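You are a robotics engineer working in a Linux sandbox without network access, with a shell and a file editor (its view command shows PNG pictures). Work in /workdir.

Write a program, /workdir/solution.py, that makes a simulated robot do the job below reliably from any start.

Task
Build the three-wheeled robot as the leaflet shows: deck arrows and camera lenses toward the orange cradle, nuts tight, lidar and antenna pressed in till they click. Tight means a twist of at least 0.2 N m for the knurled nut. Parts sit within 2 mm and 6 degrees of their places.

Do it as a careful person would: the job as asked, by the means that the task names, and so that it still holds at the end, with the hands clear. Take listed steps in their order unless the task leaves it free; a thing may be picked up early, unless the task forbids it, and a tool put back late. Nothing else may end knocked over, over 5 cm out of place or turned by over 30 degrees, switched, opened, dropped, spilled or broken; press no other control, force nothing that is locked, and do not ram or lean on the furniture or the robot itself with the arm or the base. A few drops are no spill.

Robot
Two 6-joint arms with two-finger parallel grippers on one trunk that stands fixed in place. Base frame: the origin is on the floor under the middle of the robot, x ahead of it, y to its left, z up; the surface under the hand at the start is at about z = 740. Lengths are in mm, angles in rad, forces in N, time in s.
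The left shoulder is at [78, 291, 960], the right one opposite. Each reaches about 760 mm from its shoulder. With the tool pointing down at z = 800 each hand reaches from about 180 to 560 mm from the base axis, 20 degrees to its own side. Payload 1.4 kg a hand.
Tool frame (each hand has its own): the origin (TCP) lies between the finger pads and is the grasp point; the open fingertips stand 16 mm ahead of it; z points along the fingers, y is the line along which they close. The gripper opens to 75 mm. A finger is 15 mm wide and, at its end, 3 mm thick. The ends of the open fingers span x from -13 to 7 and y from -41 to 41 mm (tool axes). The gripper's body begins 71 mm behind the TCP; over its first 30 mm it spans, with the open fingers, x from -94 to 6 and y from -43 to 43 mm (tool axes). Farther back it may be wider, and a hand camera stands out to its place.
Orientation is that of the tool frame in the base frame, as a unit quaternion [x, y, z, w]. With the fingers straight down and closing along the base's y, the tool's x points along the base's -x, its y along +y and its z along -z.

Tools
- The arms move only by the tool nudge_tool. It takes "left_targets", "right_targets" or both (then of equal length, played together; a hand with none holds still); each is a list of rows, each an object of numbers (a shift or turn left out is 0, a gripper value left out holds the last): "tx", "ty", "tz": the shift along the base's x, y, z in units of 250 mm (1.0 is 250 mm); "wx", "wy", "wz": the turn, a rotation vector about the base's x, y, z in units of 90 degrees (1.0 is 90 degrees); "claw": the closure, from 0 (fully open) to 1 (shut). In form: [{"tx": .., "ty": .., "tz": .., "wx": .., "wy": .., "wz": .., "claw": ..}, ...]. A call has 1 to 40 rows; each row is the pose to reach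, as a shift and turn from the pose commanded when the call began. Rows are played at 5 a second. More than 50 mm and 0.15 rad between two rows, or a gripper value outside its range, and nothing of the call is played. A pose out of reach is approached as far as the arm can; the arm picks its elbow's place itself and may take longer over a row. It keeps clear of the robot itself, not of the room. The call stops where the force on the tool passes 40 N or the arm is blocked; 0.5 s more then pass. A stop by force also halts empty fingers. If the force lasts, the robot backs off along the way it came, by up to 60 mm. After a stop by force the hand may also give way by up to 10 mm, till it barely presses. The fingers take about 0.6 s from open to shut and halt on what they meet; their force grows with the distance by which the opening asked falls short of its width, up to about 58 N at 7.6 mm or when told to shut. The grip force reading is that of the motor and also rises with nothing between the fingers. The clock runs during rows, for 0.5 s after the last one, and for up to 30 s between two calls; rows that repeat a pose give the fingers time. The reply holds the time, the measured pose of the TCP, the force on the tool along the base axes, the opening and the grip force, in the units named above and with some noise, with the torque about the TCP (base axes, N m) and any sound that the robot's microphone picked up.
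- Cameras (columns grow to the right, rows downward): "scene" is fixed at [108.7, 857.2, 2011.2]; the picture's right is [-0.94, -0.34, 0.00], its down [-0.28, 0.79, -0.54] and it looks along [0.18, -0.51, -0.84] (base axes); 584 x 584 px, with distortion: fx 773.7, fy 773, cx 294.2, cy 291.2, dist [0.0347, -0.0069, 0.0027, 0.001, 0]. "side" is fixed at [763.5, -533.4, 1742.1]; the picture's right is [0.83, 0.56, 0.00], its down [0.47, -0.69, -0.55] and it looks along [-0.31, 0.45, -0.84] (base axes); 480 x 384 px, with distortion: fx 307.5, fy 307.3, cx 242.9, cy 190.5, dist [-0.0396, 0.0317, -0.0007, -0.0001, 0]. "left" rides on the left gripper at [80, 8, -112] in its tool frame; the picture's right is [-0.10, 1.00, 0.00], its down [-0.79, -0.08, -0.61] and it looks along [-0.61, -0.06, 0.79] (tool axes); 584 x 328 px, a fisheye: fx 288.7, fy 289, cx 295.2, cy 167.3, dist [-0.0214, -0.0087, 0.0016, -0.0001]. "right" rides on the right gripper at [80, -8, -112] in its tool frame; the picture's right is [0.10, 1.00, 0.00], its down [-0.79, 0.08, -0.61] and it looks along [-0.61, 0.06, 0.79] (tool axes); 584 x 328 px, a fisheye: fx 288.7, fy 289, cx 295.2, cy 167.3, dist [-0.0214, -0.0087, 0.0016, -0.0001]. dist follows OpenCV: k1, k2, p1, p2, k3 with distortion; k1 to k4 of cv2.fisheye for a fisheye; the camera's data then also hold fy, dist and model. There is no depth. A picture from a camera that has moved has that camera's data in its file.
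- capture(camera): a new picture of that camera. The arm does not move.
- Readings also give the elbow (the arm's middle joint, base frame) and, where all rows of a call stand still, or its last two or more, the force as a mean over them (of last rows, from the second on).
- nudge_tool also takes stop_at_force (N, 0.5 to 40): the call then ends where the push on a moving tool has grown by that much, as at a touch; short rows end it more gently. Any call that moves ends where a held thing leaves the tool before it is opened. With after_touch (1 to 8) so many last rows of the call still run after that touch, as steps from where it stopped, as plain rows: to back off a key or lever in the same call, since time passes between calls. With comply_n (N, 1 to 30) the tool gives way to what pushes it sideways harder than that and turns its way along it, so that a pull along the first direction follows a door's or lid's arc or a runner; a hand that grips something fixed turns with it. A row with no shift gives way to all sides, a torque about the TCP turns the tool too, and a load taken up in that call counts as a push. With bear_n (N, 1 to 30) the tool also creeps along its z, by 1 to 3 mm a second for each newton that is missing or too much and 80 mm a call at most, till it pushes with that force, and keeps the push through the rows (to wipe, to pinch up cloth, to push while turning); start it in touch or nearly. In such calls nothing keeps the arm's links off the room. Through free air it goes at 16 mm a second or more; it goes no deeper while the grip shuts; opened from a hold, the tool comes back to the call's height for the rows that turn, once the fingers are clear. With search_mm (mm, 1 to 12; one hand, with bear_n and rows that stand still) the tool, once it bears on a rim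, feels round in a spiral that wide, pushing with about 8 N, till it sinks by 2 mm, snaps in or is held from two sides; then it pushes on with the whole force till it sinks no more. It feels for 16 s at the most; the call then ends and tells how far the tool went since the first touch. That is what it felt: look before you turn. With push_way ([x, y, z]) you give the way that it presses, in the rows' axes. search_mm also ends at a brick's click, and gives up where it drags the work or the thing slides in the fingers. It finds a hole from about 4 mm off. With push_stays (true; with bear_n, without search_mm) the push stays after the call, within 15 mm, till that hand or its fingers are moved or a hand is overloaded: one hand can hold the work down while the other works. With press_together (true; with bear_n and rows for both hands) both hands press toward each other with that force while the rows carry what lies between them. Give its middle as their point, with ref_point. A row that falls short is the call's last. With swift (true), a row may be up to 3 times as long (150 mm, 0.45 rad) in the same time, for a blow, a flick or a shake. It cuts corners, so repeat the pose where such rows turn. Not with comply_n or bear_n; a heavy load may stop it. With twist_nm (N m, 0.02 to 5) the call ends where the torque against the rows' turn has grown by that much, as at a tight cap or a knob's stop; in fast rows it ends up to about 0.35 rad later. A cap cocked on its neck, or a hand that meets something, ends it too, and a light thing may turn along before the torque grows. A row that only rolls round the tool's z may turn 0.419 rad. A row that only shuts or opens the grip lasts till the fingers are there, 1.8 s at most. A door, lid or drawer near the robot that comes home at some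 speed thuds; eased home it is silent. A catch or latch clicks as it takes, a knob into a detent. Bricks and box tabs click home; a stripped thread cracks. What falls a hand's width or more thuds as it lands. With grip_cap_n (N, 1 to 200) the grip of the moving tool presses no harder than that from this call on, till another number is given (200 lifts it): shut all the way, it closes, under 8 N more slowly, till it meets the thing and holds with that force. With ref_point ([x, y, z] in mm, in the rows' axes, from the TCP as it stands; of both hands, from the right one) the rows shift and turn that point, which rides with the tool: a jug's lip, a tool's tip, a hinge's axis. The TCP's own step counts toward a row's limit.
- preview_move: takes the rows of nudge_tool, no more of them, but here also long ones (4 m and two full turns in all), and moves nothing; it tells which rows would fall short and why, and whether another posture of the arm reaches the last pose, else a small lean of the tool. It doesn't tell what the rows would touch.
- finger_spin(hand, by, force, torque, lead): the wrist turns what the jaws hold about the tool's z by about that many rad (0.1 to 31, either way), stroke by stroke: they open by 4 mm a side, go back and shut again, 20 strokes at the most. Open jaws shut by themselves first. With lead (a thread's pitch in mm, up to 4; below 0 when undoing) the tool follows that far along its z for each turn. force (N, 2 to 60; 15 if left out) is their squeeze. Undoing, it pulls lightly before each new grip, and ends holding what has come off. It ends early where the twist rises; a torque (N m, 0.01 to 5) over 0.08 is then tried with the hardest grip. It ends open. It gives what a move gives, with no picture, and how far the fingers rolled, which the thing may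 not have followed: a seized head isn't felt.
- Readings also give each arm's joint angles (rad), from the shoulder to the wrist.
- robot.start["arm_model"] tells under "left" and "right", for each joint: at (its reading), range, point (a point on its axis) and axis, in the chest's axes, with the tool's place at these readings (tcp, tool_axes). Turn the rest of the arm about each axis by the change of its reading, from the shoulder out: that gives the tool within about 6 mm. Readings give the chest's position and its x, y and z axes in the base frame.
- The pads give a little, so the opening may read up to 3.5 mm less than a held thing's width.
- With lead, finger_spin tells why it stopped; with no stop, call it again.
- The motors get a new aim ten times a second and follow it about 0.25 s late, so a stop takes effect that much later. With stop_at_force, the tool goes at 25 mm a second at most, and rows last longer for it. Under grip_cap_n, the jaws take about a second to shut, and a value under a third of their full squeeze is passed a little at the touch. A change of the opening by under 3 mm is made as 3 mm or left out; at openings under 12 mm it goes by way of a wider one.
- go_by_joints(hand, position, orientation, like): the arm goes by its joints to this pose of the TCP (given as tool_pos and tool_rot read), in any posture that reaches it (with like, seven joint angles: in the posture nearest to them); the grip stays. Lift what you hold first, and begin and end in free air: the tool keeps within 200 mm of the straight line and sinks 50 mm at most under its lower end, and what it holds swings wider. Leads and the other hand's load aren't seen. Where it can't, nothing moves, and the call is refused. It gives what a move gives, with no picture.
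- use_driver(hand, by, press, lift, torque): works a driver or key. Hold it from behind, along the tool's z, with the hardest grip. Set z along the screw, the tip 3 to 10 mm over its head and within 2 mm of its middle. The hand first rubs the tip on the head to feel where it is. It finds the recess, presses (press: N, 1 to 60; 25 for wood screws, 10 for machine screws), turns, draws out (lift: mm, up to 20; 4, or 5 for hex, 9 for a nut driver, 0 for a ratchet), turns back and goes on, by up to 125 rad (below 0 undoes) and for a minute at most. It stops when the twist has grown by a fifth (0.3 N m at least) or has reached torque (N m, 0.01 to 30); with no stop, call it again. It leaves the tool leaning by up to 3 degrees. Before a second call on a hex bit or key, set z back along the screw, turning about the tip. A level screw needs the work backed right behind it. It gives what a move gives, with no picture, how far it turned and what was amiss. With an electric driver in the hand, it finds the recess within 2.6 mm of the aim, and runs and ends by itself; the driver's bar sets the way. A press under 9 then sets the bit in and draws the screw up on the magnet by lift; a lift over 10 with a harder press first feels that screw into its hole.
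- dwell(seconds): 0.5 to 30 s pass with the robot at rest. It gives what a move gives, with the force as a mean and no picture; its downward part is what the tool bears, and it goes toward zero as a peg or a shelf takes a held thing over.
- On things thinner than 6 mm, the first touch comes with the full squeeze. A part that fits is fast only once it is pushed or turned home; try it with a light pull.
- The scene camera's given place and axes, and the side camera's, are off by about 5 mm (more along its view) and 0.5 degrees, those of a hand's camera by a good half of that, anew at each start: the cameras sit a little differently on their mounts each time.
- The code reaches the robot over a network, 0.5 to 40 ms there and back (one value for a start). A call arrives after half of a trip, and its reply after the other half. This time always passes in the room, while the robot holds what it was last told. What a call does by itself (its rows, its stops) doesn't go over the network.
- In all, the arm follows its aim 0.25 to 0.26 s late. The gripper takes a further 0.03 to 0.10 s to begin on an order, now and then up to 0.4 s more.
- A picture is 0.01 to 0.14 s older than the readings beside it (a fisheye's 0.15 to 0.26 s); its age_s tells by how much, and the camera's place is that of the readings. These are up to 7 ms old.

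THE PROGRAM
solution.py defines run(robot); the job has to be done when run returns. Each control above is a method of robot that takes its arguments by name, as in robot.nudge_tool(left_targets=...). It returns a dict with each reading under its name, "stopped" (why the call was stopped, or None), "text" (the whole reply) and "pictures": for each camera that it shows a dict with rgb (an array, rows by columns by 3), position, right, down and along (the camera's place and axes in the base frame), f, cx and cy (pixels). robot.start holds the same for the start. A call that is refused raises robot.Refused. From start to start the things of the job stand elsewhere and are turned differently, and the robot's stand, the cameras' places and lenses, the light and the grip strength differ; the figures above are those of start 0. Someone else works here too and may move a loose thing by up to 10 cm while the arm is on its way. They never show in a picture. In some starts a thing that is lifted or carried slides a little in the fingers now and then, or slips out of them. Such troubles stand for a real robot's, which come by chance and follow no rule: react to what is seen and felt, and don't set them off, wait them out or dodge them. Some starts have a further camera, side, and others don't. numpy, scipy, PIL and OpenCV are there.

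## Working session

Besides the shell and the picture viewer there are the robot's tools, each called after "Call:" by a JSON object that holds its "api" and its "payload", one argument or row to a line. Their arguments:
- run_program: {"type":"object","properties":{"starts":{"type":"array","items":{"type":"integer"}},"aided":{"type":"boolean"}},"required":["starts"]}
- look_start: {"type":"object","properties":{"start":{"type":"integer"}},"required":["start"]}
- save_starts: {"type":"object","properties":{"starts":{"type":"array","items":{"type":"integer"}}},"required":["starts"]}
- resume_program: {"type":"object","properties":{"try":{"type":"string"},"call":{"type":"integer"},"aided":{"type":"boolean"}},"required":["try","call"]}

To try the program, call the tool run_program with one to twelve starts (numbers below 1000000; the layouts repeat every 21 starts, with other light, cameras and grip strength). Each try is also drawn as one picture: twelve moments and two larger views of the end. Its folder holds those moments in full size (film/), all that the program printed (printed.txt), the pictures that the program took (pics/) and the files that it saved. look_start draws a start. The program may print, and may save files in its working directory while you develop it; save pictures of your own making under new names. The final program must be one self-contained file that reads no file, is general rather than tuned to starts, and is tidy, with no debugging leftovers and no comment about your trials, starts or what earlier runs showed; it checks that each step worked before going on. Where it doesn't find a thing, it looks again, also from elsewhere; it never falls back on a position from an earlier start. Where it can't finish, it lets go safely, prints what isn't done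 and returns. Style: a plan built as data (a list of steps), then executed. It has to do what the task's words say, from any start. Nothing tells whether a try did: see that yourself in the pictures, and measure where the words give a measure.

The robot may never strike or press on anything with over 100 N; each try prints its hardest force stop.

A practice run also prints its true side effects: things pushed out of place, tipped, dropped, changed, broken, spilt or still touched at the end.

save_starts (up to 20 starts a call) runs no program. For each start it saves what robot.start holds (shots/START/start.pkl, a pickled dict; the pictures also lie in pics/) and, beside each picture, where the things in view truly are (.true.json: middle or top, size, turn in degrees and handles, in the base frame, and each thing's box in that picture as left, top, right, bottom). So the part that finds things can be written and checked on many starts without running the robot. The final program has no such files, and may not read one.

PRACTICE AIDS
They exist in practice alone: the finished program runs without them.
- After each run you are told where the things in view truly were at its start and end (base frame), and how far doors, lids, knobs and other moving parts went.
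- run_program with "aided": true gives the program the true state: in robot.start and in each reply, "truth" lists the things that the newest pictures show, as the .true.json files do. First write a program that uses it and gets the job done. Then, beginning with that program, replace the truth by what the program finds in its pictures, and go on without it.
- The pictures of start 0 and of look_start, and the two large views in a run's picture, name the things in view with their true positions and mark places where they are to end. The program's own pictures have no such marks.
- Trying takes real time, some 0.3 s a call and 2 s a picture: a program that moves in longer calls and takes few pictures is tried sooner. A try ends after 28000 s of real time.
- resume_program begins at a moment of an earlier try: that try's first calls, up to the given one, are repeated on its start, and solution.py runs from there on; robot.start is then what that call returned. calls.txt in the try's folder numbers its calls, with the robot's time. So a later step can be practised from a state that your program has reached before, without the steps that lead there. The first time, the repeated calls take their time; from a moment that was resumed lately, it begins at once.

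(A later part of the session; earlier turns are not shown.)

```bash
cd /workdir && cat src/e_search.py && sed -n 1,140p src/d_vision.py && cat tmp/mem.py
```

```text
# ---------------------------------------------------------------- finding bodies

class Canvas:
    """A picture, with how well the bodies known so far explain each of its pixels."""

    def __init__(self, sight, picture, skip=None):
        grid = np.stack(np.meshgrid(*(np.arange(0.5, n, 2) for n in picture.size)), -1)
        self.picture, self.skip, self.rays, self.shown = picture, skip, picture.rays(grid), picture.shows(grid)
        self.layers = np.dstack([shades(picture.tones), np.zeros(picture.size[::-1], np.float32)])
        self.depth = np.zeros(self.shown.shape, np.float32)
        self.bench = np.zeros(self.shown.shape, bool)
        self.paint(sight)

    def paint(self, sight, body=None):
        """Works out what to expect, all over or round one body."""
        self.camera = sight.where(self.picture)
        low, high = np.zeros(2, int), np.array(self.shown.shape[::-1])
        if body:
            pixels = self.picture.pixels(carry(inverse(self.camera) @ sight.where(body), body.shape.edge_points)) / 2
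            low, high = np.maximum(low, pixels.min(0).astype(int) - 4), np.minimum(high, pixels.max(0).astype(int) + 5)
        if (high <= low).any():
            return
        part, full = np.s_[low[1]:high[1], low[0]:high[0]], np.s_[2 * low[1]:2 * high[1], 2 * low[0]:2 * high[0]]
        rays = self.rays.reshape(*self.shown.shape, 3)[part]
        depth, material, normal = sight.cast(self.picture, rays.reshape(-1, 3), self.skip)
        depth, material = depth.reshape(rays.shape[:2]), material.reshape(rays.shape[:2])
        self.depth[part] = cv2.erode(depth.astype(np.float32), np.ones((3, 3))) * self.shown[part]
        self.bench[part] = ~np.isin(material, [MATERIAL[name] for name in ("unknown", "gripper", "paper")])
        seen = self.layers[full][..., :3]
        expected = np.dstack([shades(lit(material, normal[:, 2].reshape(depth.shape))), material]).astype(np.float32)
        expected = np.pad(expected.repeat(2, 0).repeat(2, 1), ((2, 2), (2, 2), (0, 0)), "edge")
        beside = [expected[i:, j:][:seen.shape[0], :seen.shape[1]] for i, j in ((2, 2), (0, 0), (0, 4), (4, 0), (4, 4))]
        best = explained(seen, beside[0][..., :3], beside[0][..., 3].astype(int))
        for other in beside[1:]:
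            differs = abs(other - beside[0]).max(2) > 0.1
            rival = explained(seen[differs], other[differs, :3], other[differs, 3].astype(int))
            best[differs] = np.maximum(best[differs], rival)
        self.layers[full + (3,)] = best

    def clues(self, material):
        """Lines of sight of the unexplained pixels that look like this material, and their weights."""
        layers = self.layers[:2 * self.shown.shape[0]:2, :2 * self.shown.shape[1]:2]
        best = np.max([likeness(layers[..., :3], shade, material) for shade in shades(lit(material, np.arange(2)))], 0)
        gain = np.clip(best - layers[..., 3] - 1, 0, 3) * (self.bench & (self.depth > 60))
        index = np.flatnonzero(gain)
        depth = self.depth.ravel()[index]
        lines = self.rays[index] @ self.camera[:3, :3].T * depth[:, None]
        return lines, gain.ravel()[index] * depth / self.picture.focal[0]

    def gains(self, shape, frames, count):
        """For each pose of the shape, the gain in log likelihood over the pixels that it would cover, and their number.

        The fewer points of its skin are used, the rougher the poses are taken to be, and the less a mismatch costs.
        """
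        relative = (inverse(self.camera) @ frames).astype(np.float32)
        out = np.zeros((2, len(frames)))
        middles = relative[:, :3, :3] @ shape.middle + relative[:, :3, 3]
        reach = 1.3 * shape.radius * self.picture.focal[0] / norm(middles, axis=1)
        near = np.flatnonzero(self.picture.shows(self.picture.pixels(middles), -reach[:, None], False))
        if len(near):
            turned = np.swapaxes(relative[near, :3, :3], 1, 2)
            points = shape.skin[:count].astype(np.float32) @ turned + relative[near, None, :3, 3]
            depth, pixels = norm(points, axis=2), self.picture.pixels(points)
            facing = -(shape.skin_normals[:count].astype(np.float32) @ turned * points).sum(2) / depth
            free = cv2.remap(self.depth, *np.moveaxis(pixels / 2 - 0.25, 2, 0).astype(np.float32), cv2.INTER_NEAREST)
            area = np.maximum(facing, 0) * (free > depth - 12) * (self.picture.focal[0] / np.maximum(depth, 250)) ** 2
            area *= shape.skin_areas(count)
            seen, material = sample(self.layers, pixels), shape.skin_materials[:count]
            expected = shades(lit(material, frames[near, 2, :3] @ shape.skin_normals[:count].T))
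            gain = np.clip(likeness(seen[..., :3], expected, material) - seen[..., 3], -min(4, count / 40), 6)
            out[:, near] = (gain * area).sum(1), area.sum(1)
        return out

    def align(self, sight, body, cov):
        """The twist, of those that this covariance allows, that best lays the body on its colours."""
        frame, root, random = sight.where(body), np.linalg.cholesky(cov), sight.random

        def merit(crowd):
            gain, area = self.gains(body.shape, twisted(frame, crowd @ root.T), 700 if body.shape.radius > 80 else 250)
            return gain - 0.02 * np.median(area) * (crowd ** 2).sum(1)

        crowd = random.normal(size=(500, 6)) * random.uniform(0.5, 1.6, (500, 1))
        crowd = crowd[np.argsort(-merit(crowd))[:60]]
        for _ in range(24):
            a, b, c = (random.permutation(crowd) for _ in range(3))
            crowd = np.vstack([crowd, a + random.uniform(0.2, 0.9, (60, 1)) * (b - c)])
            crowd = crowd[np.argsort(-merit(crowd))[:60]]
        return root @ crowd[0]


class Search:
    """Looks for bodies in several pictures at once, by trying poses against the colours that are still unexplained."""

    def __init__(self, sight, pictures, hints=None):
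        self.sight, self.random, self.hints = sight, sight.random, hints or {}
        self.canvases = [Canvas(sight, picture) for picture in pictures]

    def merit(self, kind, frames, count):
        """Gain of each pose, less a little for a tilt or a place above the bench, and its gain per pixel."""
        gain, area = sum(canvas.gains(SHAPES[kind], frames, count) for canvas in self.canvases)
        known, lift = KINDS[kind], self.lift(kind, frames)
        ups = np.array([*known.stances, *known.tumbles])[:, 2, :3]
        tilt = np.arccos(np.clip(frames[:, 2, :3] @ ups.T, -1, 1)).min(1)
        doubt = 0.02 * np.minimum(lift, 4) + 0.002 * lift + 0.05 * (tilt / known.tilts) ** 2
        inside = self.sight.on_bench(frames[:, :3, 3], -30) & ((frames[:, 0, 3] > 180) | (abs(frames[:, 1, 3]) > 450))
        return np.where(inside, gain - np.minimum(abs(gain), 10000) * doubt, -np.inf), gain / np.maximum(area, 1)

    @staticmethod
    def lift(kind, frames):
        return (frames[:, 2, :3] @ SHAPES[kind].corners.T).min(1) + frames[:, 2, 3] - BENCH

    def guesses(self, kind, material, count, stances):
        """Poses that put a point of this material on an unexplained pixel of its colour."""
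        shape = SHAPES[kind]
        clues = [canvas.clues(material) for canvas in self.canvases]
        weights = np.concatenate([weight for _, weight in clues]).astype(float)
        if not len(weights):
            return np.zeros((0, 4, 4))
        pick = self.random.choice(len(weights), count, p=weights / weights.sum())
        ways = np.vstack([way for way, _ in clues])[pick]
        origins = np.repeat([canvas.camera[:3, 3] for canvas in self.canvases], [len(way) for way, _ in clues], 0)[pick]
        frames = turn("z", KINDS[kind].swing * self.random.uniform(-1, 1, count)) @ self.random.choice(stances, count)
        raised = self.random.exponential(30 if kind in self.hints else 8, count) * (self.random.random(count) < 0.3)
        on_top = self.random.random(count) < 0.5 * (kind in self.hints)
        beneath = np.clip((origins + ways)[:, 2] - BENCH, 0, STUD_TOP) * on_top
        frames[:, 2, 3] = KINDS[kind].raised * np.where(beneath > 12, beneath, raised) - self.lift(kind, frames)
        ways = unit(ways)
        choices = self.random.choice(np.flatnonzero(shape.skin_materials == material), (count, 4))
        facing = np.einsum("nij,nkj,ni->nk", frames[:, :3, :3], shape.skin_normals[choices], ways)
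        points = np.einsum("nij,nj->ni", frames[:, :3, :3], shape.skin[choices[np.arange(count), facing.argmin(1)]])
        run = (frames[:, 2, 3] + points[:, 2] - origins[:, 2]) / np.minimum(ways[:, 2], -0.05)
        frames[:, :2, 3] = (origins + ways * run[:, None] - points)[:, :2]
        return frames

    def shaken(self, kind, frames, size, count):
        """So many poses near each of these, the first being the pose itself."""
        shape, known = SHAPES[kind], KINDS[kind]
        sigma = np.array([shape.radius, shape.radius, 25 * known.raised, 5 * known.tilts, 5 * known.tilts, 1.5]) * size
        twists = self.random.normal(size=(len(frames), count, 6)) * sigma
        twists *= self.random.random(twists.shape) < 0.6
        twists[:, 0] = 0
        twists, frames = twists.reshape(-1, 6), frames.repeat(count, 0)
        out = self.turned(kind, frames, spin(twists[:, 3:]))
        out[:, :3, 3] += twists[:, :3]
        lift = self.lift(kind, out)
        out[:, 2, 3] -= np.where((lift < 0) | (self.random.random(len(out)) < 0.2) & twists.any(1), lift, 0)
        return out

    @staticmethod
    def turned(kind, frames, rotations):
        middle = SHAPES[kind].middle
        turned = rotations @ frames[..., :3, :3]
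        return pose(turned, frames[..., :3, 3] + (frames[..., :3, :3] - turned) @ middle)

    def refined(self, kind, frames, rounds):
        for keep, size, count in rounds:
            tried = self.shaken(kind, frames[:keep], size, 28)
            merit = self.merit(kind, tried, count)[0].reshape(-1, 28)
            frames = tried.reshape(-1, 28, 4, 4)[np.arange(len(merit)), merit.argmax(1)][np.argsort(-merit.max(1))]
        return frames

    def distinct(self, kind, frames, apart, angle, count):
        """The first few of these poses that differ from all before them in place or in a turn that matters."""
        chosen = frames[:1]
        for frame in frames[1:]:
            traces = np.einsum("nij,kij->nk", chosen[:, :3, :3], (frame @ KINDS[kind].turns)[:, :3, :3]).max(1)
            near = norm(chosen[:, :3, 3] - frame[:3, 3], axis=1) < apart
            if len(chosen) < count and not (near & (traces > 1 + 2 * np.cos(angle))).any():
                chosen = np.concatenate([chosen, frame[None]])
        return chosen

    def candidates(self, kind, tumbled, barred=(), least=0):
        """The likeliest few poses of one more body of this kind, away from the barred places, with their gains."""
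        known, radius, areas = KINDS[kind], SHAPES[kind].radius, SHAPES[kind].material_areas
        stances = np.array([*known.stances, *known.tumbles]) if tumbled else known.stances
        materials = np.flatnonzero((areas > 0.08 * areas.max()) & (np.arange(len(areas)) != MATERIAL["unknown"]))
        guesses = [self.guesses(kind, material, 1400 // len(materials), stances) for material in materials]
        frames = np.concatenate([*guesses, self.hints.get(kind, np.zeros((0, 4, 4)))])
        for place in barred:
            frames = frames[norm(frames[:, :3, 3] - place, axis=1) > 1.5 * radius]
        if not len(frames):
            return []
        frames = self.distinct(kind, frames[np.argsort(-self.merit(kind, frames, 48)[0])[:300]], radius, 0.9, 18)
        frames = self.refined(kind, frames, [(18, 0.25, 64), (14, 0.15, 96)])
        frames = self.refined(kind, self.distinct(kind, frames, radius / 2, 0.4, 6), [(6, 0.1, 128), (6, 0.05, 200)])
        if len(known.turns) < len(ROUND):
            turns, first = turn("z", np.linspace(-1, 1, 90) * known.swing), frames[0, :3, :3]
            around = np.concatenate([self.turned(kind, frames[:1], axes @ turns[:, :3, :3] @ axes.T)
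                                     for axes in (np.eye(3), first)])
            around = around[np.argsort(-self.merit(kind, around, 400)[0])]
            frames = np.concatenate([frames[:4], self.distinct(kind, around, radius, 0.4, 4)])
        frames = self.refined(kind, frames, [(8, 0.06, 300), (6, 0.04, 400)])
        frames = self.refined(kind, self.distinct(kind, frames, radius / 2, 0.4, 4), [(4, 0.025, 400), (4, 0.015, 400)])
        return [(frame, gain) for frame, gain, per_pixel in zip(frames, *self.merit(kind, frames, 700))
                if gain > least + 40 and per_pixel > 0.1]

    def fitted(self, kind, frame, most):
        """Adds a body and fits it to the pictures that show it best; gives it with the share of its edges found."""
        known, size = KINDS[kind], 2 + SHAPES[kind].radius / 40
        tilt = np.degrees(known.tilts)
        body = self.sight.add(kind, frame, spread(size, size, 0.1 + 3 * known.raised, tilt, tilt, 4))
        areas = np.array([canvas.gains(body.shape, frame[None], 100)[1, 0] for canvas in self.canvases])
        pictures = [self.canvases[k].picture for k in np.argsort(-areas)[:most] if areas[k] > 15]
        shares = [self.sight.fit(picture, body, 0.33) for picture in pictures]
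        shares = [share for share in shares if share is not None]
        return body, sum(shares) / (len(shares) + 0.2)

    def find(self, kind):
        """Adds the likeliest body of this kind, by colours and edges, to the belief; None if there is no likely one.

        A part that is being handled may have tumbled, which is believed only if that also suits the colours better.
        """
        sight, tried, handled = self.sight, [], kind in self.hints
        for attempt in range(3):
            least = max((gain for share, gain, _ in tried if share > 0.36), default=0)
            barred = [frame[:3, 3] for *_, frame in tried if attempt == 2]
            for frame, gain in self.candidates(kind, attempt == 1, barred, least):
                before = sight.belief.copy()
                body, share = self.fitted(kind, frame, 4)
                tried.append((share * (share > 0.55 or attempt != 1), gain, sight.where(body)))
                note("  candidate", kind, frame[:3, 3], frame[2, :3], gain, share)  #dbg
                sight.forget(body)
                sight.belief = before
                if share > 0.66 and not handled:
                    break
            share, _, frame = max(tried, key=lambda trial: trial[0] + 0.1 * np.log(trial[1]), default=(0, 0, None))
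            if share > 0.36 and (attempt or not handled):
                body, _ = self.fitted(kind, frame, 8)
                for canvas in self.canvases:
                    canvas.paint(sight, body)
                return body
        return None
# ---------------------------------------------------------------- pictures

class Picture:
    """One picture with its lens, and with what the arms hid from it."""

    def __init__(self, camera, data):
        self.camera, self.rgb = camera, np.asarray(data["rgb"])
        self.focal = np.array([data["f"], data.get("fy", data["f"])])
        self.centre = np.array([data["cx"], data["cy"]])
        self.fisheye = data.get("model") == "fisheye"
        self.dist = np.asarray(data.get("dist", np.zeros(5)), float)
        u, _, v = np.linalg.svd(np.array([data["right"], data["down"], data["along"]], float).T)
        self.read_pose = pose(u @ v, data["position"])
        self.size = np.array(self.rgb.shape[1::-1])
        self.tones = self.posture = None
        self.fingers, self.hands, self.links = [], [], np.zeros((0, 4))

    def balance(self, bench_colour):
        """Works out the tones. Where the light is too much for the camera, it is taken to be white."""
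        raw = self.rgb.astype(np.float32)
        whites, clipped = raw / bench_colour / WHITE, np.clip((raw - 238) / 12, 0, 1)
        whites += clipped * (np.maximum(whites.max(2), clipped.min(2))[..., None] - whites)
        self.tones = cv2.GaussianBlur((whites * WHITE @ TO_TONES).astype(np.float32), (0, 0), 0.6)

    def pixels(self, points):
        """Pixels of points that are given in the camera's frame."""
        k = self.dist
        if self.fisheye:
            off = np.hypot(points[..., 0], points[..., 1]) + 1e-9
            angle = np.minimum(np.arctan2(off, points[..., 2]), 1.4)
            flat = points[..., :2] * (angle * np.polyval([*k[3::-1], 1], angle ** 2) / off)[..., None]
        else:
            x, y = (np.clip(points[..., i] / np.maximum(points[..., 2], 1e-3), -1.3, 1.3) for i in (0, 1))
            r2 = x * x + y * y
            gain = np.polyval([k[4], k[1], k[0], 1], r2)
            flat = np.stack([x * gain + 2 * k[2] * x * y + k[3] * (r2 + 2 * x * x),
                             y * gain + k[2] * (r2 + 2 * y * y) + 2 * k[3] * x * y], -1)
        return flat * self.focal + self.centre

    def rays(self, pixels):
        matrix = np.array([[self.focal[0], 0, self.centre[0]], [0, self.focal[1], self.centre[1]], [0, 0, 1]])
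        undo = cv2.fisheye.undistortPoints if self.fisheye else cv2.undistortPoints
        flat = undo(np.ascontiguousarray(pixels, float).reshape(-1, 1, 2), matrix, self.dist)[:, 0]
        return unit(np.c_[flat, np.ones(len(flat))])

    def shows(self, pixels, border=3, vignette=True):
        inside = ((pixels > border) & (pixels < self.size - 1 - border)).all(-1)
        if self.fisheye and vignette:
            inside &= norm((pixels - self.centre) / self.focal, axis=-1) < 0.98
        return inside


def sample(image, pixels):
    """The image's values at a two-dimensional array of pixels."""
    pixels = np.asarray(pixels, np.float32)
    return cv2.remap(image, pixels[..., 0], pixels[..., 1], cv2.INTER_LINEAR, borderMode=cv2.BORDER_REPLICATE)


def explained(seen, expected, material):
    """Like likeness, but a face may also lie in shadow, or something unknown may cover it."""
    plain = (material == MATERIAL["bench"]) | (material == MATERIAL["fixture"])
    dimmed = expected - np.where(plain, 0.24, 0.45)[..., None].astype(np.float32) * np.array([1, 0, 0], np.float32)
    shadow = np.where(plain, MATERIAL["shadow"], material)
    anything = 2.6 - 8 * (abs(seen[..., 1]) + abs(seen[..., 2])).clip(0, 0.3)
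    return np.maximum(np.maximum(likeness(seen, expected, material), likeness(seen, dimmed, shadow) - 1), anything)


# ---------------------------------------------------------------- what is known, and how well

# How far the joints truly are from their readings, as mean and spread in degrees: a fixed zero, sag for
# each N m of load, play against the last motion, and a rest that follows no rule.
JOINT_ERRORS = {
    "zero": ((0, 0, 0, 0, 0, 0), (0.6, 0.7, 0.8, 3.3, 2.2, 2.6)),
    "sag": ((0, 0.03, 0, 0.7, 1.0, 0), (0, 0.04, 0.08, 0.3, 0.6, 0)),
    "play": ((-0.15, -0.04, -0.03, -0.25, -0.1, -0.25), (0.07, 0.07, 0.07, 0.2, 0.1, 0.15)),
    "rest": ((0, 0, 0, 0, 0, 0), (0.08, 0.08, 0.1, 0.25, 0.15, 0.15)),
}
# How far an arm's base may be from its place, and its upper arm from its length.
BUILD_ERRORS = {"base": spread(11, 9, 3.5, 0.4, 0.5, 0.1), "length": spread(2.5, 0, 0, 0, 0, 0)}
EDGE_COUNT, EDGE_NOISE = 30, 0.45
GRAIN = 0.65  # Close up, edges are measured in steps of this length, and not in pixels.


class Belief:
    """A Kalman filter over named blocks of six numbers, each a pose or a plain vector."""

    def __init__(self):
        self.values, self.slots, self.cov = {}, {}, np.zeros((0, 0))

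    def copy(self):
        twin = Belief()
        twin.values, twin.slots, twin.cov = dict(self.values), dict(self.slots), self.cov.copy()
        return twin

    def span(self, name):
        return slice(6 * self.slots[name], 6 * self.slots[name] + 6)

    def put(self, name, value, cov, follows=None):
        """(Re)defines a block whose error is noise of this covariance plus a linear map of other blocks' errors."""
        if name not in self.slots:
            self.slots[name] = min(set(range(len(self.slots) + 1)) - set(self.slots.values()))
            self.cov = np.pad(self.cov, (0, max(0, 6 * self.slots[name] + 6 - len(self.cov))))
        mapping = self.matrix(follows or {})
        cross, span = mapping @ self.cov, self.span(name)
        self.cov[span], self.cov[:, span] = cross, cross.T
        self.cov[span, span] = cross @ mapping.T + cov
        self.values[name] = value

    def loosen(self, name, cov):
        self.cov[self.span(name), self.span(name)] += cov

    def drop(self, name):
        self.slots.pop(name, None)
        self.values.pop(name, None)

    def matrix(self, parts):
        out = np.zeros((6, len(self.cov)))
        for name, part in parts.items():
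            out[:, self.span(name)] += part
        return out

    def stepped(self, values, step):
        return {name: twisted(value, step[self.span(name)]) if value.ndim == 2 else value + step[self.span(name)]
                for name, value in values.items()}


@dataclass(eq=False)
class Body:
    """A rigid thing. Its pose is a block of the belief, in the base frame or in that of the hand that holds it."""
    kind: str
    shape: Shape
    hand: str = None
    seated: bool = False

    @property
    def name(self):
        return KINDS[self.kind].name


@dataclass
"""replays a whole run with the current code, pictures decoded on demand; prints memory"""
import sys,glob,re,resource
exec(open('/workdir/dev/dv.py').read()); ECHO=False
def peak():
print('import',rss(),peak())
run=sys.argv[1]; L=pickle.load(open(rundir(run)+'/tape.pkl','rb')); print('tape',rss(),peak())
def full(r): return {**r,'pictures':{c:{**p,'rgb':cv2.imdecode(np.frombuffer(p['rgb'],np.uint8),1)} for c,p in r['pictures'].items()}} if 'pictures' in r else r
class Lazy(Replay):
    def __getattr__(s,name):
        f=Replay.__getattr__(s,name); return lambda **kw: full(f(**kw))
R=Lazy(L,0); R.start=full(R.start); t=time.process_time()
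B=Builder(Eyes(Rig(R))); print('builder',rss(),peak())
B.eyes.calibrate(); print('calibrate',rss(),peak()); B.eyes.survey(); print('survey',rss(),peak(),time.process_time()-t)
for k,step in enumerate(PLAN):
    B.place(step); _NOTES.clear(); print(k,step.kind,R.i,rss(),peak(),len(B.sight.belief.cov),round(time.process_time()-t),flush=True)
```

```bash
cd /workdir && grep -n "tones\|\.rgb\|balance\|album" src/*.py | cut -c1-190; python tmp/mem.py 046_294
```

```text
src/b_shapes.py:33:def shades(tones):
src/b_shapes.py:35:    return np.concatenate([np.log(tones[..., :1] + 0.08), tones[..., 1:] / (tones[..., :1] + 0.15)], -1)
src/d_vision.py:7:        self.camera, self.rgb = camera, np.asarray(data["rgb"])
src/d_vision.py:14:        self.size = np.array(self.rgb.shape[1::-1])
src/d_vision.py:15:        self.tones = self.posture = None
src/d_vision.py:18:    def balance(self, bench_colour):
src/d_vision.py:19:        """Works out the tones. Where the light is too much for the camera, it is taken to be white."""
src/d_vision.py:20:        raw = self.rgb.astype(np.float32)
src/d_vision.py:23:        self.tones = cv2.GaussianBlur((whites * WHITE @ TO_TONES).astype(np.float32), (0, 0), 0.6)
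src/d_vision.py:222:        picture.balance(self.bench_colour(picture))
src/d_vision.py:229:        colours = picture.rgb[pixels[:, 1], pixels[:, 0]][material == MATERIAL["bench"]].astype(float)
src/d_vision.py:374:        found = shades(sample(picture.tones, pixels[None, seen])[0])
src/d_vision.py:385:        """The body's edges that the picture should show, with the step in tones that is expected across each."""
src/d_vision.py:409:        tones = lit(material, facing[..., 2])
src/d_vision.py:410:        steps = tones[2] - tones[1]
src/d_vision.py:411:        varies = np.hypot(*(MATERIAL_TABLE[material[1:3], 3] * tones[1:3, :, 0] + 0.05))
src/d_vision.py:415:        clutter = norm(tones[0] - tones[1], axis=1) + norm(tones[3] - tones[2], axis=1)
src/d_vision.py:433:        profile = sum(sample(picture.tones, line + k * along) for k in (-1, 0, 1)) / 3
src/e_search.py:9:        self.layers = np.dstack([shades(picture.tones), np.zeros(picture.size[::-1], np.float32)])
src/h_eyes.py:13:        self.rig, self.sight, self.album, self.chassis, self.faced, self.hints = rig, rig.sight, [], None, [], {}
src/h_eyes.py:23:        while len(self.album) > count:
src/h_eyes.py:24:            self.sight.forget(self.album.pop(0))
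src/h_eyes.py:32:        self.album.append(picture)
src/h_eyes.py:108:        Search(sight, self.album).find("leaflet")
src/h_eyes.py:123:        search = Search(self.sight, self.album, self.hints)
src/h_eyes.py:190:                strip, panel = (np.median(row[mask]) for row, mask in zip(sample(picture.tones, pixels)[..., 0], seen))
src/j_hands.py:251:        view = self.sight.where(self.eyes.album[-1])[:3, 2] * (1, 1, 0)
import 93 93
tape 158 158
builder 189 199
calibrate 243 308
survey 326 380 32.634457965
0 drive 96 326 326 384 36
1 drive 158 326 326 384 43
2 drive 196 326 326 384 47
3 short 236 332 332 384 51
4 short 275 347 359 384 59
5 short 317 367 376 384 65
6 lower 353 405 491 384 67
7 computer 394 417 417 384 73
8 battery 443 417 417 384 78
9 long 507 435 435 384 95
10 long 545 452 452 384 105
11 long 580 427 478 384 115
12 upper 623 447 447 384 123
13 nut 741 447 447 384 128
14 nut 862 447 447 384 135
15 nut 969 447 447 384 141
16 antenna 1003 447 447 384 145
17 lidar 1044 463 463 384 149
18 stereo 1089 490 490 384 155
```

```bash
cd /workdir && sed -n 140,260p src/d_vision.py && sed -n 1,30p src/a_math.py && cat tmp/ed.py && grep -n "lru_cache\|@cache\|cached_property" src/*.py
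```

```text
@dataclass
class Posture:
    """An arm as it was read, and the factors by which the blocks of its error model turn its joints."""
    hand: str
    joints: np.ndarray
    tool: np.ndarray
    factors: dict


@dataclass
class Edges:
    """Points on a body's visible edges, with the edges found across each of them in a picture."""
    index: np.ndarray
    pixels: np.ndarray
    normals: np.ndarray
    slopes: np.ndarray
    steps: np.ndarray
    filters: np.ndarray
    trust: np.ndarray
    offsets: np.ndarray = None
    scores: np.ndarray = None


class Sight:
    """Keeps the belief about arms, cameras and bodies, and corrects it from pictures."""

    def __init__(self):
        self.belief, self.bodies, self.postures, self.openings = Belief(), [], {}, {}
        self.bench_colours, self.station = {}, shift(470, 0, BENCH)
        self.random = np.random.default_rng(1)
        self.fingers = {}
        for hand in HANDS:
            for block, (mean, sigma) in JOINT_ERRORS.items():
                self.belief.put((hand, block), radians(mean), np.diag(radians(sigma) ** 2))
            self.belief.put((hand, "base"), pose(at=arm_base(hand)) @ turn("y", radians(-0.85)), BUILD_ERRORS["base"])
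            self.belief.put((hand, "length"), np.zeros(6), BUILD_ERRORS["length"])
            self.belief.put((hand, "mount"), np.eye(4), spread(1.8, 1.8, 3.5, 0.25, 0.25, 0.25))
            self.fingers[hand] = [Body(kind, SHAPES[kind], hand) for kind in ("finger+", "finger-", "palm")]
        self.add("trunk", np.eye(4), np.zeros((6, 6)))

    # ---- arms and cameras

    def read(self, hand, joints, opening):
        """Takes in an arm's readings. The part of its error that follows no rule fades as its joints move."""
        old = self.postures.get(hand)
        play = np.zeros(6)
        if old:
            travel = joints - old.joints
            travel *= abs(travel) > 0.0015
            play = np.clip(old.factors[hand, "play"] + travel / 0.004, -1, 1)
            keep = np.exp(-abs(travel) / 0.25 - norm(travel) / 1.0 - 0.05 * (travel != 0))
            block = hand, "rest"
            self.belief.put(block, self.belief.values[block] * keep,
                            np.diag(radians(JOINT_ERRORS["rest"][1]) ** 2 * (1 - keep ** 2)), {block: np.diag(keep)})
        self.postures[hand] = Posture(hand, joints, tool_at(hand, joints), self.factors(hand, joints, play))
        self.openings[hand] = opening
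        for body, side in zip(self.fingers[hand], (0.5, -0.5, 0)):
            self.belief.put(body, shift(y=side * opening), spread(0.1, 0.3, 0.1, 0.02, 0.02, 0.02))

    @staticmethod
    def factors(hand, joints, play):
        return {(hand, "zero"): np.ones(6), (hand, "sag"): gravity_load(hand, joints),
                (hand, "play"): play, (hand, "rest"): np.ones(6)}

    def joint_error(self, factors):
        return sum(self.belief.values[block] * factor for block, factor in factors.items())

    def take(self, camera, data):
        picture = Picture(camera, data)
        if camera in HANDS:
            now = self.postures[camera]
            rest = camera, "rest"
            self.belief.put(picture, self.belief.values[rest], np.diag(radians([0.02] * 6) ** 2), {rest: np.eye(6)})
            factors = {picture if block == rest else block: factor for block, factor in now.factors.items()}
            picture.posture = Posture(camera, now.joints, picture.read_pose, factors)
            picture.fingers = [(body.shape, inverse(picture.read_pose) @ now.tool @ self.belief.values[body])
                               for body in self.fingers[camera]]
        elif camera not in self.belief.values:
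            self.belief.put(camera, np.eye(4), spread(5, 5, 8, 0.5, 0.5, 0.5))
        others = [hand for hand in HANDS if hand != camera]
        picture.hands = [(body.shape, self.where(body)) for hand in others for body in self.fingers[hand]]
        picture.links = np.vstack([link_balls(hand, self.joints(hand)) for hand in others])
        picture.balance(self.bench_colour(picture))
        return picture

    def bench_colour(self, picture):
        pixels = np.stack(np.meshgrid(*(np.arange(6, n, 12) for n in picture.size)), -1).reshape(-1, 2)
        pixels = pixels[picture.shows(pixels)]
        _, material, _ = self.cast(picture, picture.rays(pixels))
        colours = picture.rgb[pixels[:, 1], pixels[:, 0]][material == MATERIAL["bench"]].astype(float)
        if len(colours) > 40:
            level = colours.sum(1)
            middling = (level >= np.percentile(level, 35)) & (level <= np.percentile(level, 70))
            self.bench_colours[picture.camera] = np.median(colours[middling], axis=0) + 1
        return self.bench_colours.get(picture.camera, np.full(3, 125.0))

    def true_frame(self, posture, local=np.eye(4)):
        """Where a frame that rides on the tool truly is, and how that depends on the blocks."""
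        hand, joints = posture.hand, posture.joints + self.joint_error(posture.factors)
        longer, stand = self.longer(hand), self.stand(hand)
        frame = tool_at(hand, joints, longer) @ inverse(tool_at(hand, posture.joints)) @ posture.tool
        slopes = twist_axes(stand) @ jacobian(hand, joints, (frame @ local)[:3, 3], longer)
        parts = {block: slopes * factor for block, factor in posture.factors.items()}
        parts[hand, "base"] = twist_at((stand @ frame @ local - self.belief.values[hand, "base"])[:3, 3])
        parts[hand, "length"] = np.pad((turn("z", joints[0]) @ turn("y", joints[1]))[:3, 2:3], ((0, 3), (0, 5)))
        return stand @ frame, parts

    def doubt(self, hand, share):
        """Takes back this share of what has been learnt about the arm."""
        for block, cov in {**BUILD_ERRORS, "zero": np.diag(radians(JOINT_ERRORS["zero"][1]) ** 2)}.items():
            self.belief.loosen((hand, block), share * cov)

    def longer(self, hand):
        return self.belief.values[hand, "length"][0]

    def stand(self, hand):
        """Takes poses from where the arm should stand to where it does."""
        return self.belief.values[hand, "base"] @ pose(at=-arm_base(hand))

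    def joints(self, hand):
        """The arm's true joint angles."""
"""Builds the three-wheeled robot of the leaflet with two soft arms.

Every part has a model of convex solids. Fitting these models to the edges in the pictures tells where
the parts are and, in the same filter, how far the arms truly are from their readings. A planner picks
hand and grasp so that both the pick and the seat can be reached, by way of the bench where need be.
PLAN lists the leaflet's steps; each is checked by eye and by feel before the next one begins.
Lengths are in mm, angles in rad unless a name or a call says degrees.
"""
import itertools
from contextlib import suppress
from dataclasses import dataclass

import cv2
import numpy as np
from numpy import radians
from numpy.lib.stride_tricks import sliding_window_view
from numpy.linalg import norm
from scipy.spatial import ConvexHull
from scipy.spatial.distance import cdist
from scipy.spatial.transform import Rotation

BENCH = 740.0
UP = np.array([0.0, 0.0, 1.0])
HANDS = ("left", "right")


# ---------------------------------------------------------------- poses

def pose(rotation=np.eye(3), at=(0, 0, 0)):
    rotation, at = np.asarray(rotation, float), np.asarray(at, float)
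def sub(f,a,b):
    f='/workdir/src/'+f if '/' not in f else f
    s=open(f).read(); assert s.count(a)==1,(f,s.count(a),a); open(f,'w').write(s.replace(a,b))
def between(f,a,b,new):
    f='/workdir/src/'+f if '/' not in f else f
    s=open(f).read(); i=s.index(a); j=s.index(b,i) if b else len(s); open(f,'w').write(s[:i]+new+s[j:])
```

```bash
cd /workdir && cat src/j_hands.py | sed -n 1,330p
```

```text
# ---------------------------------------------------------------- handling

WEIGHTS = {"drive": 1.4, "battery": 1.2, "lower": 0.9, "upper": 0.8, "lidar": 0.8,
           "computer": 0.5, "stereo": 0.5, "nut": 0.4}
# How far a part may have slid in the fingers: hardly, a little, much.
SLIDES = spread(0.5, 0.1, 0.5, 0.3, 1.2, 0.3), spread(2.5, 0.3, 2.5, 1.5, 5, 1.5), spread(7, 1, 7, 3, 18, 3)


class Hands:
    """Picks parts up, sets them down and draws them nearer."""

    def __init__(self, eyes):
        self.eyes, self.rig, self.sight, self.planner = eyes, eyes.rig, eyes.sight, Planner(eyes.rig)

    def tool_for(self, body, frame):
        """The pose of the tool that puts the part that it holds at this frame."""
        return frame @ inverse(self.sight.belief.values[body])

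    def spare(self, arm, body, tool, width, most):
        """The opening that leaves the fingers as much room beside the part as beside all else."""
        openings = np.minimum(width + 2 * np.arange(3.5, most + 0.1, 0.5), OPEN)
        postures = arm.joints_for(np.array([backed(tool, height) for height in (0, 12, 25)]))
        space = Space(arm, skip=[body])
        room = [min(space.gaps(arm.balls(postures, opening, loaded=False), floor=1).min() + 1.5, (opening - width) / 2)
                for opening in openings]
        return openings[np.argmax(room)]

    def overlap(self, body, tool):
        """How far the fingertips reach down beside the part."""
        skin = carry(self.sight.where(body), body.shape.skin)
        tips = carry(tool, [(-5, 0, 15), (7, 0, 15)])
        return skin[norm((skin - tips[0])[:, :2], axis=1) < 30, 2].max(initial=0) - tips[:, 2].min()

    def reach(self, arm, body, grasp, width):
        """Brings the open fingers down beside the part; tells whether it stayed where it was meanwhile."""
        def goal():
            return self.sight.where(body) @ grasp

        opening = self.spare(arm, body, goal(), width, 8)
        travel(arm, arm.joints_for(backed(goal(), HOVER)), opening)
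        if not self.eyes.check(self.eyes.shoot(arm.hand), body):
            return False
        spare = (opening - width) / 2
        weights = per(2, min(2, spare / 3), 3, 0.04, 0.06, 0.04) @ twist_axes(goal()).T
        above = np.clip(self.overlap(body, goal()) + 6, 10, HOVER - 8)
        arm.follow(arm.line(backed(goal(), above)), pace=20)
        if not self.eyes.check(self.eyes.shoot(arm.hand), body):
            return False
        arm.settle(backed(goal(), above), weights, 4)
        arm.follow(arm.line(goal(), 5), pace=10, touching=True)
        note("pick miss", twist_between(arm.tool, goal()) @ twist_axes(goal()) * np.repeat([1, 57.3], 3), "above", above, "opening", opening)  #dbg
        arm.settle(goal(), per(2.5, 2.5, 2.2, 0.05, 0.07, 0.05) @ twist_axes(goal()).T, 3, touching=True)
        if norm(twist_between(arm.tool, goal())[:3]) > 5.5:
            raise Trouble(f"the fingers do not get down beside the {body.name}")
        return True

    def pick(self, body, move):
        """Grips the part; tells whether it stayed where it was till then."""
        arm = move.arm
        if not self.reach(arm, body, move.grasp, move.width):
            return False
        arm.relax()
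        arm.grip(0)
        note("gripped", arm.opening, move.width, self.rig.reply[arm.hand + "_gripper_force"])  #dbg
        if not max(SHUT, move.width - 4.5) < arm.opening < move.width + 3.5:
            raise Trouble(f"the fingers do not hold the {body.name} as meant")
        self.sight.attach(body, arm.hand, move.grasp)
        arm.friction.weigh(WEIGHTS.get(body.kind, 0.2))
        return True

    def see(self, arm, cameras):
        """Measures the part that the hand holds with these cameras; it has slid only if that fits clearly better."""
        if arm.opening < SHUT:
            raise Trouble(f"the {arm.load.name} has slipped out of the fingers")
        sight, body, pictures, trials = self.sight, arm.load, [self.eyes.shoot(camera) for camera in cameras], []
        prior = sight.belief
        for doubt, order in itertools.product(SLIDES, itertools.permutations(pictures)):
            sight.belief = prior.copy()
            sight.loosen_grip(body, doubt)
            shares = [sight.fit(picture, body, 0.42) for picture in order]
            slid = norm(carry(sight.belief.values[body] - prior.values[body], body.shape.corners), axis=1).mean()
            found = np.mean([max(share, 0.3) ** 3 for share in shares if share is not None] or [1]) ** (1 / 3)
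            trials.append((found - min(slid / 60, 0.25), sight.belief))
            note("  see", shares, slid, trials[-1][0])  #dbg
            if trials[-1][0] > 0.78 + 0.08 * (len(cameras) == 1):
                break
        sight.belief = max(trials, key=lambda trial: trial[0])[1]

    def let_go(self, arm, rise, cov):
        body = arm.load
        opening = self.spare(arm, body, arm.tool, arm.opening, 5)
        arm.relax()
        self.sight.release(body, cov)
        arm.friction.weigh(0)
        arm.grip(opening)
        arm.rise(max(rise, self.overlap(body, arm.tool) + 8))

    def set_down(self, arm, frame):
        """Puts the part on the bench and sees where it stays; a drive unit may roll a little on its wheel."""
        body = arm.load
        travel(arm, arm.joints_for(shift(z=HOVER) @ self.tool_for(body, frame)))
        self.see(arm, [arm.hand])
        arm.follow(arm.line(shift(z=6) @ self.tool_for(body, frame)), pace=20)
        arm.follow(arm.line(shift(z=-4) @ self.tool_for(body, frame), 4), pace=5, touching=True)
        note("set down", twist_between(self.sight.where(body), frame) * np.repeat([1, 57.3], 3))  #dbg
        rolling = np.r_[23 * np.cross(frame[:3, 0], UP), frame[:3, 0]] * radians(14) * (body.kind == "drive")
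        self.let_go(arm, HOVER, spread(2, 2, 2, 3, 3, 3) + np.outer(rolling, rolling))
        self.eyes.check(self.eyes.shoot(arm.hand), body)

    def pinch(self, body, arm, grasp, width, way):
        """Draws the part along this way by its nearest end."""
        if self.reach(arm, body, grasp, width):
            opening = arm.opening
            arm.relax()
            arm.grip(0)
            note("pinched", arm.opening, width)  #dbg
            if arm.opening > SHUT:
                arm.follow(arm.line(pose(at=way + 2 * UP) @ arm.tool), pace=15, touching=True)
                self.sight.nudge([body], way, np.zeros((6, 6)))
                arm.relax()
            arm.grip(opening)
            arm.rise(HOVER)

    def paw(self, body, arm, rest, way):
        """Draws the part along this way under the light push of one finger."""
        travel(arm, arm.joints_for(shift(z=HOVER) @ self.sight.where(body) @ rest), PAW_OPENING)
        if self.eyes.check(self.eyes.shoot(arm.hand), body):
            tool, force = self.sight.where(body) @ rest, 1 + 3.5 * WEIGHTS.get(body.kind, 0.2)
            arm.follow(arm.line(shift(z=12) @ tool), pace=15)
            arm.settle(shift(z=10) @ tool, per(2.5, 2.5, 4, 0.1, 0.1, 0.1), 3)
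            for goal in (tool, pose(at=way) @ tool):
                arm.follow(arm.line(shift(z=-3) @ goal, 6), pace=8, touching=True, push=force * arm.give(goal[:3, 3]))
                note("paw at", twist_between(goal, arm.tool)[:3], self.rig.reply[arm.hand + "_force"])  #dbg
            self.sight.nudge([body], way, np.zeros((6, 6)))
            arm.follow(arm.line(shift(z=HOVER) @ arm.tool), pace=15)

    def drag(self, body, whim):
        """Draws a part that no grasp reaches nearer over the bench, and finds it again."""
        if haul := self.planner.haul(body, whim):
            self.pinch(body, *haul)
        elif haul := self.planner.paw(body, whim):
            self.paw(body, *haul)
        if body in self.sight.bodies:
            self.eyes.keep(0)
            self.eyes.relocate([body])
        if not haul:
            raise Trouble(f"no hand gets hold of the {body.name}")


# ---------------------------------------------------------------- seating

LEAD = 1 / (2 * np.pi)  # How far a nut goes down for each radian.
TIGHT = 0.29  # The twist aimed at, N m, with a margin for the joints' friction.
BIT = radians(18)  # The shortest stroke on a nut.
FORCES = (5, 11, 17, 23, 28, 32, 35)
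SNUG, LOOSE = spread(0.8, 0.8, 0.6, 1.2, 1.2, 1.5), spread(1.5, 1.5, 4, 3, 3, 3)


def outline(half_x, half_y, z=0):
    return np.array([(x, y, z) for x in (-half_x, half_x) for y in (-half_y, half_y)])


def circle(radius, z=0, turns=ROUND):
    return carry(turns, [(-radius, 0, z)])[:, 0]


# The points with which a part meets its seat, and how much lower than the last the first of them is held on the way in.
# A part that goes over a stud leans the other way.
FEET = {"drive": (outline(13.5, 17.5, -14.5), 3.6), "battery": (outline(17.6, 35.5), 3.6),
        "computer": (outline(16.5, 27.6), 3.2), "stereo": (outline(11.5, 32.5), 3.2),
        "lidar": (circle(9), 1.2), "antenna": (circle(3.2, -8), 0.5),
        "short": (circle(3, -15), -0.5), "long": (circle(3, -25), -0.5), "nut": (circle(3), -0.4),
        **{kind: (circle(STUD_OUT, 0, THIRDS), 2.0) for kind in DECKS}}


@dataclass
class Step:
    """One part and its seat, which is a frame on the base part.

    entry: how far above its seat the part begins to engage. drops: the heights at which it may be let go.
    finish: rest, centre, press, push or screw. catch: how deep it has to sink to count as started.
    """
    kind: str
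    base: str
    frame: np.ndarray
    entry: float
    drops: tuple = (0,)
    finish: str = "rest"
    catch: float = 3.8


def right(miss):
    """Whether a part that is this far from its seat counts as sitting in it."""
    return norm(miss[:2]) < 1.7 and miss[2] > -1.7 and norm(miss[3:]) < radians(4.5)


class Fitter(Hands):
    """Gets the part that a hand holds into its seat, and checks that it sits there."""

    def seat_frame(self, step):
        return self.sight.where(self.eyes.parts(step.base)[0]) @ step.frame

    def wheel_way(self, step):
        """The way to a drive unit's wheel, which hangs lower than its foot and has to pass outside the cradle."""
        return self.seat_frame(step)[:3, 0] * (step.kind == "drive")

    def seat_frames(self, step):
        """All frames at which the part may be let go, and their costs for each arm, which feels its way outward."""
        seat, turns, drops = self.seat_frame(step), KINDS[step.kind].turns, np.array(step.drops)
        outs = np.array([[arm.outward(seat[:3, 3])] for arm in self.rig.arms.values()])
        against = 40 * np.maximum(outs @ self.wheel_way(step) - 0.55, 0)
        return (shift(z=drops)[:, None] @ seat @ turns).reshape(-1, 4, 4), np.repeat(drops / 24, len(turns)) + against

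    def miss(self, body, step):
        """The twist from the part to its seat, turns that don't matter aside."""
        frame, seat, turns = self.sight.where(body), self.seat_frame(step), KINDS[step.kind].turns
        if len(turns) < len(ROUND):
            return min((twist_between(frame, goal) for goal in seat @ turns), key=lambda twist: norm(twist[3:]))
        axis = frame[:3, 2] * (np.sign(frame[2, 2]) if len(turns) > len(ROUND) else 1)
        lean = np.cross(axis, seat[:3, 2])
        return np.r_[seat[:3, 3] - frame[:3, 3], unit(lean) * np.arctan2(norm(lean), axis @ seat[:3, 2])]

    def aligned(self, body, step, height, twist=np.zeros(6)):
        """The tool's pose that holds the part square over its seat, this far up, but for a twist about its foot."""
        frame = self.sight.where(body)
        seat = shift(z=height) @ twisted(frame, self.miss(body, step))
        return self.tool_for(body, twisted(seat, twist_at(frame[:3, 3] - self.foot(body, step)) @ twist))

    def foot(self, body, step):
        return self.sight.where(body)[:3, 3] + UP * FEET[step.kind][0][0, 2]

    def height(self, body, step):
        return -self.miss(body, step)[2]

    def engaged(self, body, step, aside=4, depth=2):
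        """Whether the part is at least this deep in its seat or on its stud."""
        miss = self.miss(body, step)
        return norm(miss[:2]) < aside and -4 < -miss[2] < step.entry - depth and norm(miss[3:]) < radians(10)

    def lean(self, step, way):
        """The turn that dips the part's leading corner, so that it finds the seat first and stops at its far wall."""
        feet, dip = FEET[step.kind]
        feet = (feet * (1, 1, 0)) @ self.seat_frame(step)[:3, :3].T
        slope = np.linalg.pinv(feet)[:, (feet @ way).argmax()]
        return np.cross(UP, slope) * dip / np.ptp(feet @ slope)

    def watch(self, arm, step, way):
        """Brings the other hand to where it sees the seat from another side; gives the cameras to look with."""
        other = self.rig.other(arm)
        target = carry(self.seat_frame(step), (0, 0, step.entry + SHAPES[step.kind].corners[:, 2].min()))
        view = self.sight.where(self.eyes.album[-1])[:3, 2] * (1, 1, 0)
        space = Space.beside(other, way)
        for near, far in ((190, 330), (280, 440)):
            with suppress(Trouble):
                other.follow(Space.beside(other).route(space.viewpoint(target, near, far, 32, unlike=[unit(view)])))
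                return arm.hand, other.hand
        return (arm.hand,)

    def approach(self, arm, step, cameras):
        """Brings the part just over its seat and a little short of it, moving outward last."""
        body, out = arm.load, arm.outward(self.seat_frame(step)[:3, 3])
        wheel = self.wheel_way(step)
        lean, level = self.lean(step, out - 3 * wheel), step.entry + abs(FEET[step.kind][1]) / 2 + 3

        def leaning(height, ahead):
            """The tool's pose at this height and this far out, with as much of the lean as the arm reaches."""
            for share in (1, 0.6, 0.3, 0):
                farthest = self.aligned(body, step, level, np.r_[3 * out, share * lean])
                if np.isfinite(arm.strain(arm.joints_for(farthest))):
                    break
            offset = ahead * out + wheel * max(2 - ahead * out @ wheel, 0)
            return self.aligned(body, step, height, np.r_[offset, share * lean])

        for _ in range(3):
            arm.follow(arm.line(leaning(level + 5, -6)), pace=10)
            note("hover", self.state(arm, step))  #dbg
            if self.height(body, step) > level:
                break
        self.see(arm, cameras)
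        goal = leaning(level, -2.5)
        arm.follow(arm.line(goal), pace=6)
        span = norm(FEET[step.kind][0][0, :2]) * (len(KINDS[step.kind].turns) < len(ROUND))
        weights = per(2, 0.025, 0.45) @ [(*np.cross(UP, out), 0, 0, 0), (0, 0, 0, *out), (0, 0, 0, 0, 0, span)]
        arm.settle(goal, weights @ twist_at(self.foot(body, step) - arm.tool[:3, 3]), 3, usable=(0, 4, 5))
        note("approach", self.state(arm, step), "lean", np.degrees(lean))  #dbg

    def state(self, arm, step):  #dbg
        m, out = self.miss(arm.load, step), arm.outward(self.seat_frame(step)[:3, 3])  #dbg
        m = -twist_at(self.foot(arm.load, step) - self.sight.where(arm.load)[:3, 3]) @ m  #dbg
        return np.r_[m[:3] @ out, m[:3] @ np.cross(UP, out), m[2] - step.entry, np.degrees(m[3:])]  #dbg

    def rub(self, arm, step, level, depth, advance):
        """Rubs the part from side to side and outward under a light push, till it sinks this deep under its level."""
        body, foot = arm.load, self.foot(arm.load, step)
        out, slopes = arm.outward(foot), arm.jacobian(foot)
        side = np.cross(UP, out)
        ways = np.array([np.r_[out, 0, 0, 0], np.r_[side, 0, 0, 0], np.r_[UP, 0, 0, 0], np.r_[0, 0, 0, UP]]) @ slopes
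        outward, across, about = np.zeros((3, 6))
        outward[1:3], across[0] = np.linalg.solve(ways[[0, 2], 1:3], (1, 0)), 1 / ways[1, 0]
        about[[0, 5]] = np.linalg.solve(ways[[1, 3]][:, [0, 5]], (0, 1)) * (step.kind in DECKS)

        def off():
            miss = twist_at(self.foot(body, step) - self.sight.where(body)[:3, 3]) @ self.miss(body, step)
            return -miss[:3] @ out, -miss[:3] @ side

        press, clicks = arm.friction.lag(arm.joints, 1)[1] + radians(0.45), self.rig.clicks
        aim = arm.reading + arm.friction.lag(arm.joints, np.array([0, 0, -0.8 * bool(advance), 0, 0, 0]))
        aim += slopes[2] * -2 / 1000 / STIFFNESS - off()[1] * across
        swing, last, heights, outs = 7, off(), [self.height(body, step)], [-np.inf] * 8
        for count in range(24):
            aloft = bool(advance) and heights[-1] > level + 0.5
            if aloft and count > 3 and heights[-3] - heights[-1] < 0.5:
                level, aloft, press = heights[-1], False, press - radians(0.24)
            press += radians(0.12) * (aloft and count > 0)
            fall = np.clip(heights[-1] - level - 0.5, 0, 6) if aloft else 1.5 * (heights[-1] < step.entry - 1.8)
            aim[1] = arm.reading[1] + press + fall / -ways[2, 1]
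            aim += outward * advance * (np.clip(-2.5 - last[0], 0, 2) + (not aloft))
            wiggle = (-1) ** (count // 2) * radians(2) * (not aloft)
            arm.send([aim + (-1) ** count * swing * across + wiggle * about], pace=4)
            now = off()
            heights.append(self.height(body, step))
            note("  rub", count, self.state(arm, step), "swing", swing, "lag", np.degrees(arm.aim - arm.reading))  #dbg
            if heights[-1] < level - depth or self.rig.clicks > clicks:
                return norm(now) < 5
            outs.append(-np.inf if aloft else now[0])
            if now[0] > 3 or now[0] < outs[-9] + 0.6 or not advance and count > 4:
                break
            swing, last = np.clip(swing + 0.4 * (5.5 - abs(now[1] - last[1])) * (count > 0), 4, 12), now
        return False
```

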